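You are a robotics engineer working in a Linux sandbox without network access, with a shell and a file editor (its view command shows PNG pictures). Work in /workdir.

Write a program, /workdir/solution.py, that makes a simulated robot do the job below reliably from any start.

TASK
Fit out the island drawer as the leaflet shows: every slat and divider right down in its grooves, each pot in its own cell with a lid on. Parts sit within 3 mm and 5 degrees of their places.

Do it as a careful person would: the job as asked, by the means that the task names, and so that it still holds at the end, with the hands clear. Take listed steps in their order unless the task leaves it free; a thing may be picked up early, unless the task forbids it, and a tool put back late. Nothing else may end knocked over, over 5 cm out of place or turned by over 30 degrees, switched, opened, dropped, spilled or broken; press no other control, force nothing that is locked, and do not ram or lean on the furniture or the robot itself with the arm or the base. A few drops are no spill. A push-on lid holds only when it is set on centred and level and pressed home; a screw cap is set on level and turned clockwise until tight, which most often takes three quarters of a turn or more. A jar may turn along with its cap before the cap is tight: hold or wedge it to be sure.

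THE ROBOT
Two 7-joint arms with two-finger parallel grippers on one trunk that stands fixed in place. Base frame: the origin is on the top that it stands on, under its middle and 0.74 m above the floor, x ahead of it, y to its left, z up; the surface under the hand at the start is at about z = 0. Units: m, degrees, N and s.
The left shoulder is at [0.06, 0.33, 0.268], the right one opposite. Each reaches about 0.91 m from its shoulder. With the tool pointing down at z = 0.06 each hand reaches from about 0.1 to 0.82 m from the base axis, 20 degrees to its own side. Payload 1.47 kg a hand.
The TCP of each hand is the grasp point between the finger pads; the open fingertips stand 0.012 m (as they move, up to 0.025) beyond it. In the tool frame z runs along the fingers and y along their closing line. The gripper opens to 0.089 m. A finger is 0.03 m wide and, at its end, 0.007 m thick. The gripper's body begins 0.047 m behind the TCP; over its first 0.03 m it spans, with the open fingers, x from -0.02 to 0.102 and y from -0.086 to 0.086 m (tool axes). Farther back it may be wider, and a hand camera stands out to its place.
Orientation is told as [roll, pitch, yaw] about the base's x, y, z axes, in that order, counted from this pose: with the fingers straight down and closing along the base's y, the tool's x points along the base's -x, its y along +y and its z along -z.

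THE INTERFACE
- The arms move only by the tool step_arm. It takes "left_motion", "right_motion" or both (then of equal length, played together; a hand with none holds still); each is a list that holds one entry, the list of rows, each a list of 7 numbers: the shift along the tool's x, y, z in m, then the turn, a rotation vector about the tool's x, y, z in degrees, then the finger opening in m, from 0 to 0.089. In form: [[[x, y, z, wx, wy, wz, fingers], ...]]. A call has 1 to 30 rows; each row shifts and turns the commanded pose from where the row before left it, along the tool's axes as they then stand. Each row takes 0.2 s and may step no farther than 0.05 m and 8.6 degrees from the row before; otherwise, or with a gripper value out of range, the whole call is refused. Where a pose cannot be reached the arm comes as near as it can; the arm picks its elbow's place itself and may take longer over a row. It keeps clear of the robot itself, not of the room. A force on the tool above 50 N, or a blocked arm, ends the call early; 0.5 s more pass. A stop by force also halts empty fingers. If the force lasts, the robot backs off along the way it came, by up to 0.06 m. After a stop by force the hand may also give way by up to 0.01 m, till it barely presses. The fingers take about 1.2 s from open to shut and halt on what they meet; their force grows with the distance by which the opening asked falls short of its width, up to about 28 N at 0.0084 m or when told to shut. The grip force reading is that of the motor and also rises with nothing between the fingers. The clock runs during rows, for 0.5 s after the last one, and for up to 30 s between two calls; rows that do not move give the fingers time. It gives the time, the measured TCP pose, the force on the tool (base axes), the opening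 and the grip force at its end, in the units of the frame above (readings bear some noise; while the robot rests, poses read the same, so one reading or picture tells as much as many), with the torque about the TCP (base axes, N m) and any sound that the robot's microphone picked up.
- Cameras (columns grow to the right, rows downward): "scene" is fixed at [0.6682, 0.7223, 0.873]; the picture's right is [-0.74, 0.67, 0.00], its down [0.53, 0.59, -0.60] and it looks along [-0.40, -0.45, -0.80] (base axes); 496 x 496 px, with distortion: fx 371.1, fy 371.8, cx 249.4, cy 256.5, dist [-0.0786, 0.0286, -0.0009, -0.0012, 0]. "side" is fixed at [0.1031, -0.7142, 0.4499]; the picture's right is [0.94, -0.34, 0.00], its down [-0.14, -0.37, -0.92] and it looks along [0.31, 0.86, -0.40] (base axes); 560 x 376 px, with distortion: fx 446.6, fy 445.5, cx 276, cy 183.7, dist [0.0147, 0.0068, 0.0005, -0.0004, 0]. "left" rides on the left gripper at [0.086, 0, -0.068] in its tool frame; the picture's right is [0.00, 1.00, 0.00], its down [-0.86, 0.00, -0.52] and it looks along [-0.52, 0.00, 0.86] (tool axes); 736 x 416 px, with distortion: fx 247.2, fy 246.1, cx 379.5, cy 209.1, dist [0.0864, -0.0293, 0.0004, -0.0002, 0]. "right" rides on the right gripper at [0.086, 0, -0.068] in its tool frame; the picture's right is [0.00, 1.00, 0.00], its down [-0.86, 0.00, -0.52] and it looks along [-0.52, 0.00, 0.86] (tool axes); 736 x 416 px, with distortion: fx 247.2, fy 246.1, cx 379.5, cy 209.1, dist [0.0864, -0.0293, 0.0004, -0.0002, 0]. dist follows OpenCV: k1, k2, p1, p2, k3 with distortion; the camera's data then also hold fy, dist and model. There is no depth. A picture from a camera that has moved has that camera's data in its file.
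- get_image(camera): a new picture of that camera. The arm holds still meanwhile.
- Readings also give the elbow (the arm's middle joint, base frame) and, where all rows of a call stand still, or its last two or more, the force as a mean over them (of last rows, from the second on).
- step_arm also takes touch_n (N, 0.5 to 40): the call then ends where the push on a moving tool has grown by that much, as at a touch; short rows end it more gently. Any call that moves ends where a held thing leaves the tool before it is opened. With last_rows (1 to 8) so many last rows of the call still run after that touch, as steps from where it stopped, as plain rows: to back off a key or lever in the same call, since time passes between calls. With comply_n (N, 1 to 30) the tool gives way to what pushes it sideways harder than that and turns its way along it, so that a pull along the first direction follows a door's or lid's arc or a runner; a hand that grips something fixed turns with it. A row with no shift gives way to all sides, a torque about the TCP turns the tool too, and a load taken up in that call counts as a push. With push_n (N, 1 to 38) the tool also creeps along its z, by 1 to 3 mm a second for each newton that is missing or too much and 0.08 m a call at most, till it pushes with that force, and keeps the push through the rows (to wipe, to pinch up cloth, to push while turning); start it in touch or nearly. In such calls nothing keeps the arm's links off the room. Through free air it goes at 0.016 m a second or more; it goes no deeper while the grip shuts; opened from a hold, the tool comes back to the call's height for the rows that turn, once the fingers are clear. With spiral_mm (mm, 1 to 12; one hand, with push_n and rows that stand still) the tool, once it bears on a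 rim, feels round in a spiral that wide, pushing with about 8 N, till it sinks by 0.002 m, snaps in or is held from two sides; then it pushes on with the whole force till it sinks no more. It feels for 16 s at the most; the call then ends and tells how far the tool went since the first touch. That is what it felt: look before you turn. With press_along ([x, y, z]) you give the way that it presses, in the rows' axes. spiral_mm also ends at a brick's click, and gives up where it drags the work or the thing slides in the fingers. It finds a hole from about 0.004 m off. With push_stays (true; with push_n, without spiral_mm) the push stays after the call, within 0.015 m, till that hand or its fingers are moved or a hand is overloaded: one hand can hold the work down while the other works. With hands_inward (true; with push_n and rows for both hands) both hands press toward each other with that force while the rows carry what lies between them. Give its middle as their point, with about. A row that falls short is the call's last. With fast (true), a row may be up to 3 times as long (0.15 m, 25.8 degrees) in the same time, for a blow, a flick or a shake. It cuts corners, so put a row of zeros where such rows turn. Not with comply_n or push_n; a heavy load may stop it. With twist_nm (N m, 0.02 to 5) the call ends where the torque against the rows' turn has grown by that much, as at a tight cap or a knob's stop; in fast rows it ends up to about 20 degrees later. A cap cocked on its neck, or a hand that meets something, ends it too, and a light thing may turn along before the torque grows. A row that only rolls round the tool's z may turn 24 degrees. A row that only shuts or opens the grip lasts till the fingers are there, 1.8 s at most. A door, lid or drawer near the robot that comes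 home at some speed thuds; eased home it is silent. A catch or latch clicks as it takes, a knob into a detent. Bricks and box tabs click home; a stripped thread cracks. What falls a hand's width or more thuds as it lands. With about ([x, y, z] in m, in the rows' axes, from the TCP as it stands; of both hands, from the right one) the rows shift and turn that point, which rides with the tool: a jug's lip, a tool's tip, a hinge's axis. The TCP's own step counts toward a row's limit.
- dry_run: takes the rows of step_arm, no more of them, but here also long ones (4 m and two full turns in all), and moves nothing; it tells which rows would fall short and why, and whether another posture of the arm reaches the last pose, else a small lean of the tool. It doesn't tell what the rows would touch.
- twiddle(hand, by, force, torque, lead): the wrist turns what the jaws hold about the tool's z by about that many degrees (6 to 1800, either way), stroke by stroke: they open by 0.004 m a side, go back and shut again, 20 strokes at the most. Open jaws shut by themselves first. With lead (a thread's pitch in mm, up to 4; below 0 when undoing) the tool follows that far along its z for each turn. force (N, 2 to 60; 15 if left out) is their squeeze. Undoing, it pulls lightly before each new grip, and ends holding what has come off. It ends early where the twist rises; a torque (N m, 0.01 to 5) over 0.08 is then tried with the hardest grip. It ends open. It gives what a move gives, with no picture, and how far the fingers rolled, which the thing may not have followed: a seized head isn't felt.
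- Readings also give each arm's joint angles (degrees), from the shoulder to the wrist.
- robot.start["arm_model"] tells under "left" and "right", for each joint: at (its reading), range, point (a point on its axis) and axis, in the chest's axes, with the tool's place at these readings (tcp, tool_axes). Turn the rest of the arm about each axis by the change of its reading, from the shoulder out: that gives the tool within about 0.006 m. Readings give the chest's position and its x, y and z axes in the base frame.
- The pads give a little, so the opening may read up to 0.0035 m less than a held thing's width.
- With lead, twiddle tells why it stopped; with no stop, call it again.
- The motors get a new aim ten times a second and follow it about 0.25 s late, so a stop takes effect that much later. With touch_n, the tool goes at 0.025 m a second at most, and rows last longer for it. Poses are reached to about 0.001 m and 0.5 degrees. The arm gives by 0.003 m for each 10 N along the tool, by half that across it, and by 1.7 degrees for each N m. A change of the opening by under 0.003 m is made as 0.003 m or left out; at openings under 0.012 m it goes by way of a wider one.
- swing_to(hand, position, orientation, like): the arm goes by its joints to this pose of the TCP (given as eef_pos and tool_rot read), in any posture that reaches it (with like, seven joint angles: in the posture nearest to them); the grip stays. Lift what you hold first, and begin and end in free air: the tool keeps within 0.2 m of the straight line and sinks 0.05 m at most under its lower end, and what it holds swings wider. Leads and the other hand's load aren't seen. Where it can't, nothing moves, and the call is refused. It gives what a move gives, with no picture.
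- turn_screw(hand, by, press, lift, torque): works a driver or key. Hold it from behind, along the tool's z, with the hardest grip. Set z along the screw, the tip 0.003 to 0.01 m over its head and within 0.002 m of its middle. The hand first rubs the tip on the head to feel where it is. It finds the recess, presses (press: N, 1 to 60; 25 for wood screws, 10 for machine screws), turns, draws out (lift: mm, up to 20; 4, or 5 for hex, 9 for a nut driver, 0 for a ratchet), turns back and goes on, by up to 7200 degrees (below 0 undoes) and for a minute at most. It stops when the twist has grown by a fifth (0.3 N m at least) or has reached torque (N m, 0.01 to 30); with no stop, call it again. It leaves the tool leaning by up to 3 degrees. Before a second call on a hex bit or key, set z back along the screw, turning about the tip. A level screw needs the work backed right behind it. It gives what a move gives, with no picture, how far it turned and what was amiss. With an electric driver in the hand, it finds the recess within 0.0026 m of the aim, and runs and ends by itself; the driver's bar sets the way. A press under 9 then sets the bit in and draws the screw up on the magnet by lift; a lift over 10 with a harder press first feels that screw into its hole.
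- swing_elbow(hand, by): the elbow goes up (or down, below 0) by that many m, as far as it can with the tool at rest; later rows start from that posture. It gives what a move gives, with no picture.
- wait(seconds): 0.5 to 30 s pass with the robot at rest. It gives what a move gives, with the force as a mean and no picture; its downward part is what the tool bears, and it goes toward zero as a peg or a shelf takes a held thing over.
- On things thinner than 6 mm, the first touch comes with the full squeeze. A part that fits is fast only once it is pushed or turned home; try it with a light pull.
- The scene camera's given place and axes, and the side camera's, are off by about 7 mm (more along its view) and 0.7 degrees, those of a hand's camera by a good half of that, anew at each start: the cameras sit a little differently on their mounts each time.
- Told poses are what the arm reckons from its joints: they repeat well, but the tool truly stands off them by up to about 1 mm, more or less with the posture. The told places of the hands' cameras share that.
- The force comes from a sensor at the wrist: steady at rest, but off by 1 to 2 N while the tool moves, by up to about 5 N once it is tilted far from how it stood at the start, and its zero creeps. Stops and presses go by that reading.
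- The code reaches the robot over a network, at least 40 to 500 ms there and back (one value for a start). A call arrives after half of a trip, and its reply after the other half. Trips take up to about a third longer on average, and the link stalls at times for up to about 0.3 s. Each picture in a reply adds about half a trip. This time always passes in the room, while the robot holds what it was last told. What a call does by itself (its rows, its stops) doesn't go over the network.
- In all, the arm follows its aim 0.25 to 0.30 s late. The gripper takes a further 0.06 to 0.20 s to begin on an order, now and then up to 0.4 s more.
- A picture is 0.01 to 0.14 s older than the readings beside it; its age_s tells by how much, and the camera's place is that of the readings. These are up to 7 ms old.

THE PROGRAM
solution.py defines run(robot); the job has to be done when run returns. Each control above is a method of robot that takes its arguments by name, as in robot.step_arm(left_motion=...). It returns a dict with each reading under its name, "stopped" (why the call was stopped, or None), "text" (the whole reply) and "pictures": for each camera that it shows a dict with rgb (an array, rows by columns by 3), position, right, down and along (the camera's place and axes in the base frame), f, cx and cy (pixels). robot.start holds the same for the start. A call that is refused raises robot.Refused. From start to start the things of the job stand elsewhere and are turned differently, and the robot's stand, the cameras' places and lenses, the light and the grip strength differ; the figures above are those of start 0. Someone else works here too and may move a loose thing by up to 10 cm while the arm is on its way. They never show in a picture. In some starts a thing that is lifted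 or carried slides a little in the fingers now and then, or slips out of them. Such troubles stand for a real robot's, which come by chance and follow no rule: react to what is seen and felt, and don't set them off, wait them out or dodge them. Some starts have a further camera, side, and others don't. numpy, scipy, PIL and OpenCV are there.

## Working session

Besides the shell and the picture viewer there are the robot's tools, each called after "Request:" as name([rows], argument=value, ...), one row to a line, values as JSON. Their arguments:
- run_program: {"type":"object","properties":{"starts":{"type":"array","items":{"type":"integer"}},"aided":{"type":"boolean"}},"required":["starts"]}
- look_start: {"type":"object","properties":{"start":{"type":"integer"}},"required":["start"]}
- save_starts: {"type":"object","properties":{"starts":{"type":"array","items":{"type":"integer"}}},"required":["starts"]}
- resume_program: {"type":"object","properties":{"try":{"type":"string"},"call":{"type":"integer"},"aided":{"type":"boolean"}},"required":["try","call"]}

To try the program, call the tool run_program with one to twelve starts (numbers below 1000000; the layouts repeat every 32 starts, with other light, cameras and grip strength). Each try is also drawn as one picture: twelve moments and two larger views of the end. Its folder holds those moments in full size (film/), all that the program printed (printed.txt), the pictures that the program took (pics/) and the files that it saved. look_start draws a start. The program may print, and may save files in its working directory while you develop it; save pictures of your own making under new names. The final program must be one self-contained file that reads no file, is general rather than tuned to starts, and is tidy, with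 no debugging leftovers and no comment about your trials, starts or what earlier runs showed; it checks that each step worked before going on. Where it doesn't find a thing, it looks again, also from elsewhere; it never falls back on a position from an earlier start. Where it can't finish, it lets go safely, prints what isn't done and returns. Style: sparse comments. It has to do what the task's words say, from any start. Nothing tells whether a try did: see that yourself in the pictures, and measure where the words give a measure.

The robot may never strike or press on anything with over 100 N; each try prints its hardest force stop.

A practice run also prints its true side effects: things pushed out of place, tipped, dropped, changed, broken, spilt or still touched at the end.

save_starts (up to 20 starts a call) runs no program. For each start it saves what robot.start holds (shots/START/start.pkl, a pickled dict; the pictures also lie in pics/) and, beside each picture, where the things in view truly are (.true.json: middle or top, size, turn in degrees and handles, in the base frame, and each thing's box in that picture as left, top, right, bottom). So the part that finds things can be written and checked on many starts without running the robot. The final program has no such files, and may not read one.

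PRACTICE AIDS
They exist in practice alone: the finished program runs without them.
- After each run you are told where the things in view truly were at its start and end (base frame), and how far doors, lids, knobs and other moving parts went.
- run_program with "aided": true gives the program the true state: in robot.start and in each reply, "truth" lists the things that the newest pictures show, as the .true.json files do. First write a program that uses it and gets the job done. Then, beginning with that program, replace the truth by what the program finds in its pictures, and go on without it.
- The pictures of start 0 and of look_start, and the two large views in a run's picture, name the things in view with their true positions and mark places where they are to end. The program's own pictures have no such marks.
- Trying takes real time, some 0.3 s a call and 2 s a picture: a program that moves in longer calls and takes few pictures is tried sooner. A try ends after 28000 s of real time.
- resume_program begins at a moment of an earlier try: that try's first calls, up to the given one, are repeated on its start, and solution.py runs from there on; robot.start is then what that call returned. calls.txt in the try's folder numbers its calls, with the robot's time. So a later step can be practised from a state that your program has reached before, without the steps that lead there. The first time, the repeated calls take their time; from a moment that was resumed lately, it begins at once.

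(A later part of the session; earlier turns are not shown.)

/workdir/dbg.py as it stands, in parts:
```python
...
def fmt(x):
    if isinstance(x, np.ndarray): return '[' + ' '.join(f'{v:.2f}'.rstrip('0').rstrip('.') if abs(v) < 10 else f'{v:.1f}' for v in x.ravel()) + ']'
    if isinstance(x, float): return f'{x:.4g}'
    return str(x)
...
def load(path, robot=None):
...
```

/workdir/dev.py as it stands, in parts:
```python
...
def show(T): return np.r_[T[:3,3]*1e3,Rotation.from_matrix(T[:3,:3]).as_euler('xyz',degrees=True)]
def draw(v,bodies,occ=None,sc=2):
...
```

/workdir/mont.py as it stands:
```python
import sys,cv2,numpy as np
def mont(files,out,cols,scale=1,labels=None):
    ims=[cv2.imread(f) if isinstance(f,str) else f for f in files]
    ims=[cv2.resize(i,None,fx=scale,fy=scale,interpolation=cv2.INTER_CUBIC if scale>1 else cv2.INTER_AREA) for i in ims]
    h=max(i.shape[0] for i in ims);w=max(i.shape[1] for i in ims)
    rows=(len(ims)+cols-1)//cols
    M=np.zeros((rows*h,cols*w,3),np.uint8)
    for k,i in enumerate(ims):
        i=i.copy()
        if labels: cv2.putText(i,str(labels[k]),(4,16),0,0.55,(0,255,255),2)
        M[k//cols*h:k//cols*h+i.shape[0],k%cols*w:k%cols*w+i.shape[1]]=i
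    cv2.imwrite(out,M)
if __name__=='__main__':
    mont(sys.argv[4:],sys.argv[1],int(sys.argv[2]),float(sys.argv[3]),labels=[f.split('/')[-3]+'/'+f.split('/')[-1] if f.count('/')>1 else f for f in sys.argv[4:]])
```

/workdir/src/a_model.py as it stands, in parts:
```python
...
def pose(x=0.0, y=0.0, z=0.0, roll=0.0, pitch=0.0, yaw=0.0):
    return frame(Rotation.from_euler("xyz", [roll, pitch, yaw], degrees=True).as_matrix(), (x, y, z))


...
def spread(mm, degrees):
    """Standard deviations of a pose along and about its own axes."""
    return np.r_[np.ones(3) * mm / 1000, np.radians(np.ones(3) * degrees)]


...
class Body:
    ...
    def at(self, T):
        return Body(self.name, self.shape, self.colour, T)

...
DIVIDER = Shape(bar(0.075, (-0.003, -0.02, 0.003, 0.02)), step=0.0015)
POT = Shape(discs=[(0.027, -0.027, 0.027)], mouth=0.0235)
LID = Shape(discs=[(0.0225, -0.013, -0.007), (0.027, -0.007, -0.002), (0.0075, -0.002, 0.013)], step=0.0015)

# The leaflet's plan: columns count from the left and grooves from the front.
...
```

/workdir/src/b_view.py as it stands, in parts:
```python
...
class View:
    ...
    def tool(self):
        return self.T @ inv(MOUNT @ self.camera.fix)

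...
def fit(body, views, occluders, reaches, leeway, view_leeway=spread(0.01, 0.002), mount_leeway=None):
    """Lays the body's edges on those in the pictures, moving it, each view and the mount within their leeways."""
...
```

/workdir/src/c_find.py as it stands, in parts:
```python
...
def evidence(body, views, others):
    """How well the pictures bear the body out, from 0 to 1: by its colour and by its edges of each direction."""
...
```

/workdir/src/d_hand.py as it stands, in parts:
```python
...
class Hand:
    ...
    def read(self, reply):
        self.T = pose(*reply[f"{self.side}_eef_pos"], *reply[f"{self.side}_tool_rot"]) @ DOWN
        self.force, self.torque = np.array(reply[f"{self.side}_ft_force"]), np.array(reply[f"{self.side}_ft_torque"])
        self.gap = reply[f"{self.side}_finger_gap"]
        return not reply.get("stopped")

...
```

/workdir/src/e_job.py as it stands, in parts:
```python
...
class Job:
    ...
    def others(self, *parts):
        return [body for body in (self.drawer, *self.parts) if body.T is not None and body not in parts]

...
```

View /workdir/tmp/m.png

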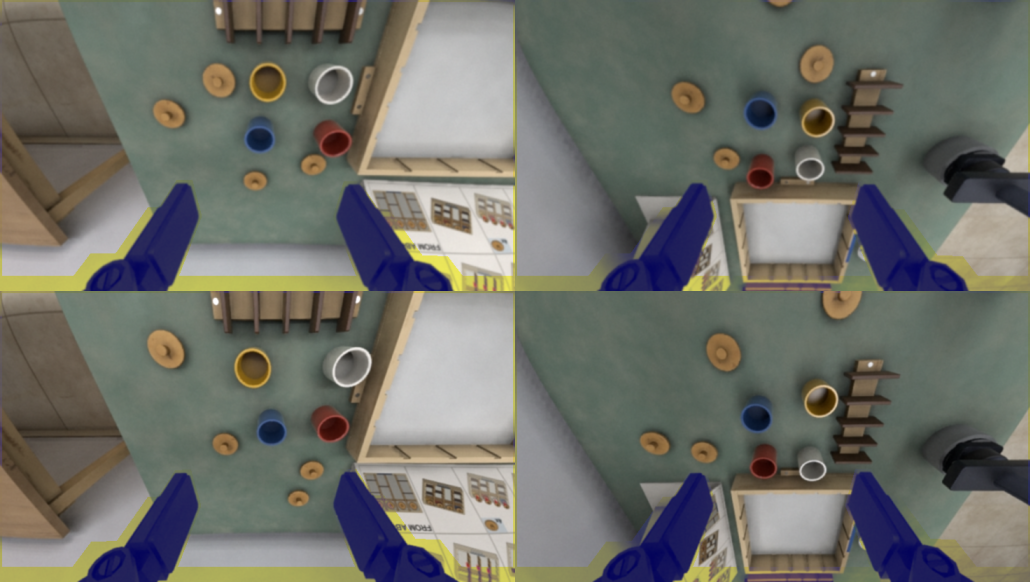

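```bash
cd /workdir && python3 - <<'E'
s=open('src/a_model.py').read()
s=s.replace('''mouth=0.0235)
''','''mouth=0.0235)
POT.filling = POT.filling[norm(POT.filling[:, :2], axis=1) > 0.021]
''')
s=s.replace("(0.0225, -0.013, -0.007), (0.027, -0.007, -0.002), (0.0075, -0.002, 0.013)","(0.0225, -0.013, -0.006), (0.027, -0.006, -0.001), (0.0075, -0.001, 0.013)")
open('src/a_model.py','w').write(s)
E
cat > t8.py <<'E'
from dev import *
ims=[]
for s in (2,6,7):
    for f in sorted(glob.glob(f'runs/010_start{s}/k*_inhand.pkl')):
        n=int(f.split('/k')[1][:4]);out=[]
        for ff in (f'runs/010_start{s}/k{n-6:04d}_gripped.pkl',f):
            d=load(ff);v,job,part,g=d['view'],d['job'],d['part'],d['grip'];best=None
            oth=job.others(part)
            for dz in (0,-.003,-.006):
                b=part.at(v.tool@inv(g)@pose(z=dz))
                fit(b,[v],oth,(5,3,2,1.5,1.5),spread((5,.5,5),(.3,5,.3)))
                e=evidence(b,[v],oth)
                if best is None or e>best[0]: best=e,b
            out.append(fmt(np.r_[best[0],show(g@inv(v.tool)@best[1].T)[[0,2,4]]]))
            if (s,n) in((6,113),(6,83)) or (s==6 and ff==f and n in (508,384,262)): ims.append(draw(v,[best[1]],[],2)[:,480:1040])
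        print(s,n,part.name[:7],*out)
mont(ims,'tmp/m.png',4,.7)
E
python3 t8.py
```

```text
2 83 cross s [0.77 -0.74 1.54 0.07] [0.79 -0.76 1.66 0.24]
2 113 grooved [0.89 1.43 -0.17 0.15] [0.92 1.27 -3.4 -0.8]
2 143 grooved [0.91 0.1 -0.13 1.19] [0.92 0.24 1.83 -0.19]
2 173 grooved [0.83 0 -0.71 -1.9] [0.84 0 0.78 -0.69]
2 203 divider [0.63 0.05 -1.99 -0.78] [0.92 7.67 -4.66 -2.47]
2 249 divider [0.86 2.95 -5.38 -1.71] [0.96 3.36 -5.66 -1.92]
2 279 divider [0.72 4.53 -7.63 -5.21] [0.94 4.3 -5.53 -1.95]
2 310 divider [0.83 1.5 -0.6 0.29] [0.92 5.21 -3.17 -2.88]
2 340 divider [0.79 3.59 -5.08 -2.23] [0.9 4.45 -6.66 -2.12]
6 83 cross s [0.76 -1.18 -1.17 2.76] [0.76 -0.07 1.56 0.13]
6 113 grooved [0.93 0.56 0.56 0.3] [0.96 0.55 -6.81 -1.31]
6 174 grooved [0.83 -0.02 0.4 1.02] [0.96 0.03 1.81 -0.04]
6 204 grooved [0.81 0.05 2.36 -0.03] [0.94 -0.09 2.06 -0.23]
6 234 divider [0.84 1.49 -7.55 -3.51] [0.96 -0.8 -1.18 0.5]
6 264 divider [0.83 -1.77 4.2 -4.14] [0.97 2 -3.29 -2.57]
6 294 divider [0.95 2.81 -4.09 -2.58] [0.87 2.55 -5.04 -2.96]
6 325 divider [0.68 -0.85 1.46 -0.23] [0.94 4.98 -6.37 -2.22]
6 361 divider [0.91 3.01 -6.14 -1.92] [0.96 2.63 -5.12 -2.27]Traceback (most recent call last):
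  File "/workdir/t8.py", line 7, in <module>
    d=load(ff);v,job,part,g=d['view'],d['job'],d['part'],d['grip'];best=None
  File "dbg.py", line 33, in load
    r = U(open(path, 'rb')).load()
          ~~~~^^^^^^^^^^^^
FileNotFoundError: [Errno 2] No such file or directory: 'runs/010_start6/k0385_gripped.pkl'
```

View /workdir/tmp/m.png

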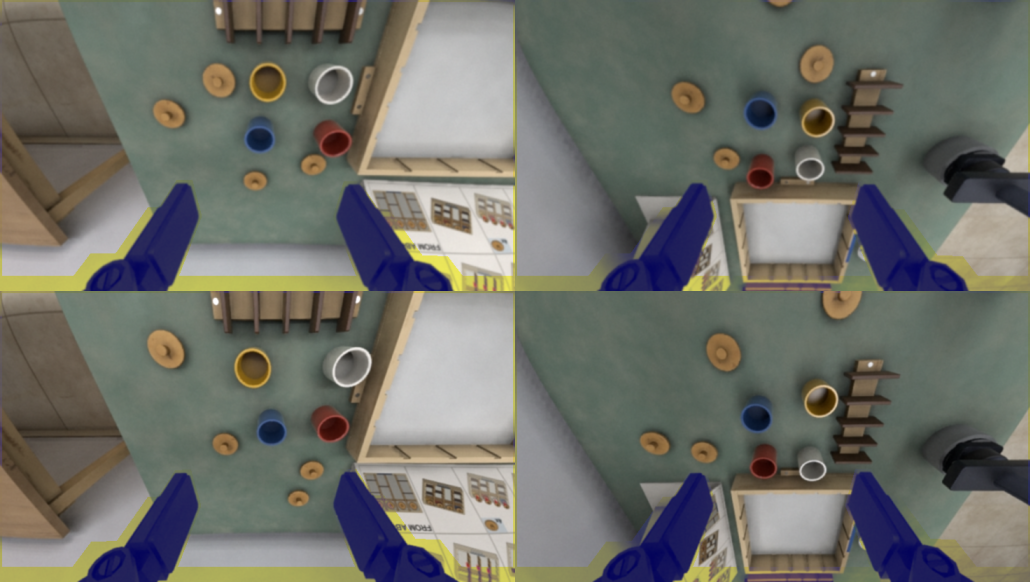

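```bash
cd /workdir && grep -A8 -E "== (7|9|12) " runs/010_start6/log.txt | cut -c1-140; grep -A8 -E "== (9) " runs/010_start7/log.txt | cut -c1-140; grep -h " cal " runs/010*/log.txt | cut -c1-60
```

```text
307 == 7 divider right [210.0 -153.7 24.0 0.2 0.14 -180.0] [-5.24 0 27.6 0 -12.0 0] 0
311 hover 0.83 [0.5 -0.73 0.05 0.32 0.28 0.48]
314 hover 0.78 [0 0.16 0.06 0.49 0.52 0.13]
317 grip 0.006 [0.6 0.2 -0.3] [0 0.11 0.02] [-0.56 -0.14 0.63 -0.01 -0.1 -0.05]
325 inhand 0.85 [0.01 -0.23 0.48 0.04 -0.06 0.05] tool [0.43 -0.03 0.05 0.02 0.13 -0.03] 0.006 [0.2 0 -1] [0.04 0.02 0.02]
327  peck [0 0 0] False [0.6 -0.03 40.2 0.01 0.07 0.15] [0.2 1.4 -0.8] [0.04 0.03 0.01]
329  peck [0.04 -0.81 -0.18] False [0.04 -0.37 41.4 0.01 -0.03 -0.35] [0.7 1.7 -1.2] [0.04 0.08 0.03]
331  peck [-0.14 -0.07 0.05] False [0.29 -0.53 43.3 0.01 -0.13 0.15] [0.5 0.6 -0.5] [0.04 0.07 0.02]
333  peck [0.93 0.25 0.28] True [0.35 0.37 35.7 0.01 -0.03 0.15] [0.2 0.2 -0.6] [0 0.02 0.01]
--
374 == 9 blue pot left [425.4 -106.7 26.1 0.09 -0.27 4.23] [0 0 41.9 0 0 -150.0] 0
378 hover 0.8 [-0.53 -0.27 0.08 -0.05 0.1 4.23]
381 hover 0.84 [-0.27 -0.18 -0.31 -0.47 0.45 4.23]
384 grip 0.054 [-0.3 -0.8 -0.4] [0.13 -0.07 -0.02] [0.43 0.16 0.3 0 0 -0.1]
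391 inhand 0.76 [-0.19 -0.12 0.72 -0.2 0.36 -0.02] tool [-0.1 0.39 0.28 -0.08 -0.01 -0.02] 0.054 [0 -0.5 -1.5] [0.08 0.01 -0.02]
393  peck [0 0 0] True [0.54 -0.27 36.8 -0.16 -0.06 -0.03] [-0.4 -1 -1.5] [0.15 -0.04 -0.02]
394  down 3 [1.04 -0.27 -0.36 -0.16 -0.06 -0.03] [-0.7 -1.4 0.2] [0.18 -0.05 -0.01]
395  down 8 [1.42 0.16 -0.56 0.29 -0.03 0.17] [-0.8 -0.9 0.7] [0.17 -0.03 -0.01]
404 placed 0.97 [1.4 0.42 -0.7 -0.09 -0.04 0.17]
--
462 == 12 yellow pot left [322.1 -108.9 26.2 -0.18 -0.01 3.26] [0 0 41.9 0 0 -150.0] 0
465 hover 0.57 [-0.76 -0.21 0.09 -0.31 0.38 3.26]
468 hover 0.9 [-0.16 0.14 -0.09 -0.47 0.57 3.25]
471 grip 0.0532 [-0.1 -1.2 -0.4] [0.16 -0.02 -0.03] [0.34 -0.01 0.57 0 -0.1 0.2]
478 inhand 0.78 [-0.08 0.02 0.62 -0.19 0.3 -0.01] tool [-0.13 0.21 0.31 -0.04 -0.03 -0.03] 0.0527 [-0.1 -0.9 -1.5] [0.13 -0.02 -0.02]
480  peck [0 0 0] True [0.56 -0.3 36.5 0.1 -0.08 0.09] [-0.3 -1 -1.7] [0.14 -0.05 -0.03]
481  down 3 [1.1 -0.37 0.11 0.01 -0.13 0.09] [-0.3 -0.3 -0.1] [0.07 -0.02 -0.02]
482  down 8 [0.81 -0.2 -0.09 -0.17 -0 -0.01] [-0.7 -0.6 0.1] [0.08 -0.01 -0.04]
491 placed 0.85 [1.69 -0.54 -0.59 -0.14 -0.05 -0.01]
347 == 9 blue pot left [400.3 -88.3 26.1 -0.05 -0.34 -0.09] [0 0 41.9 0 0 -150.0] 0
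351 hover 0.82 [0.2 -0.38 0.35 -0.22 0.04 -0.09]
354 hover 0.8 [0.02 -0.16 0.05 -0.57 0.47 -0.1]
357 grip 0.0536 [0.8 -0.7 0.5] [0.09 0.1 0.01] [0.45 -0.16 -0.34 0.1 0 0]
364 inhand 0.81 [0.05 -0.31 -0.18 -0.22 0.58 0.01] tool [0.02 -0.42 -0.15 0 -0.03 0] 0.0536 [0.6 -0.6 -1] [0.11 0.06 0.01]
366  peck [0 0 0] True [0.46 -0.35 36.5 -0.15 -0.15 -0.05] [0.7 -0.6 -1] [0.08 0.08 0]
367  down 3 [0.96 0.14 0.17 -0.15 -0.15 -0.05] [0.6 -0.9 0.4] [0.13 0.1 0.01]
368  down 8 [1.42 0.54 -0.03 -0.02 0.04 0.05] [0.5 -0.9 0.2] [0.09 0.08 0.02]
377 placed 0.97 [1.32 0.08 0.19 0.01 0 0.05]
22 cal left 6 [320.0 250.5 -0.25 0.01 0.02 -0.1] [-1.51 3.17
53 cal right 6 [318.9 250.2 -0.54 -0.01 0.05 0.12] [1.22 1.3
22 cal left 6 [319.6 250.3 -0.38 -0.04 0.07 -0.05] [-0.08 5.
53 cal right 6 [320.4 248.9 -0.36 -0.08 0.03 0.19] [-2.41 -0
22 cal left 6 [318.9 249.9 -0.17 -0.07 0.13 0.33] [-3.48 -0.
53 cal right 6 [319.1 249.8 -0.16 0 0.07 0.13] [3.44 -1.86 -
22 cal left 6 [319.4 250.5 -0.1 0.05 0.05 -0.11] [-1.64 -2.3
53 cal right 6 [318.8 251.0 -0.76 0.04 0.04 -0.03] [-2.9 -2.
22 cal left 6 [319.8 249.6 -0.26 -0.09 0 0.13] [-3.5 -2.43 -
53 cal right 6 [320.0 249.7 -0.47 -0.06 0 0.12] [-0.59 0.84 
22 cal left 6 [320.1 249.7 -0.23 -0.07 -0.02 0.06] [0.75 1.0
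53 cal right 6 [319.4 250.0 -0.53 -0.03 0.03 0.02] [-0.49 0.
```

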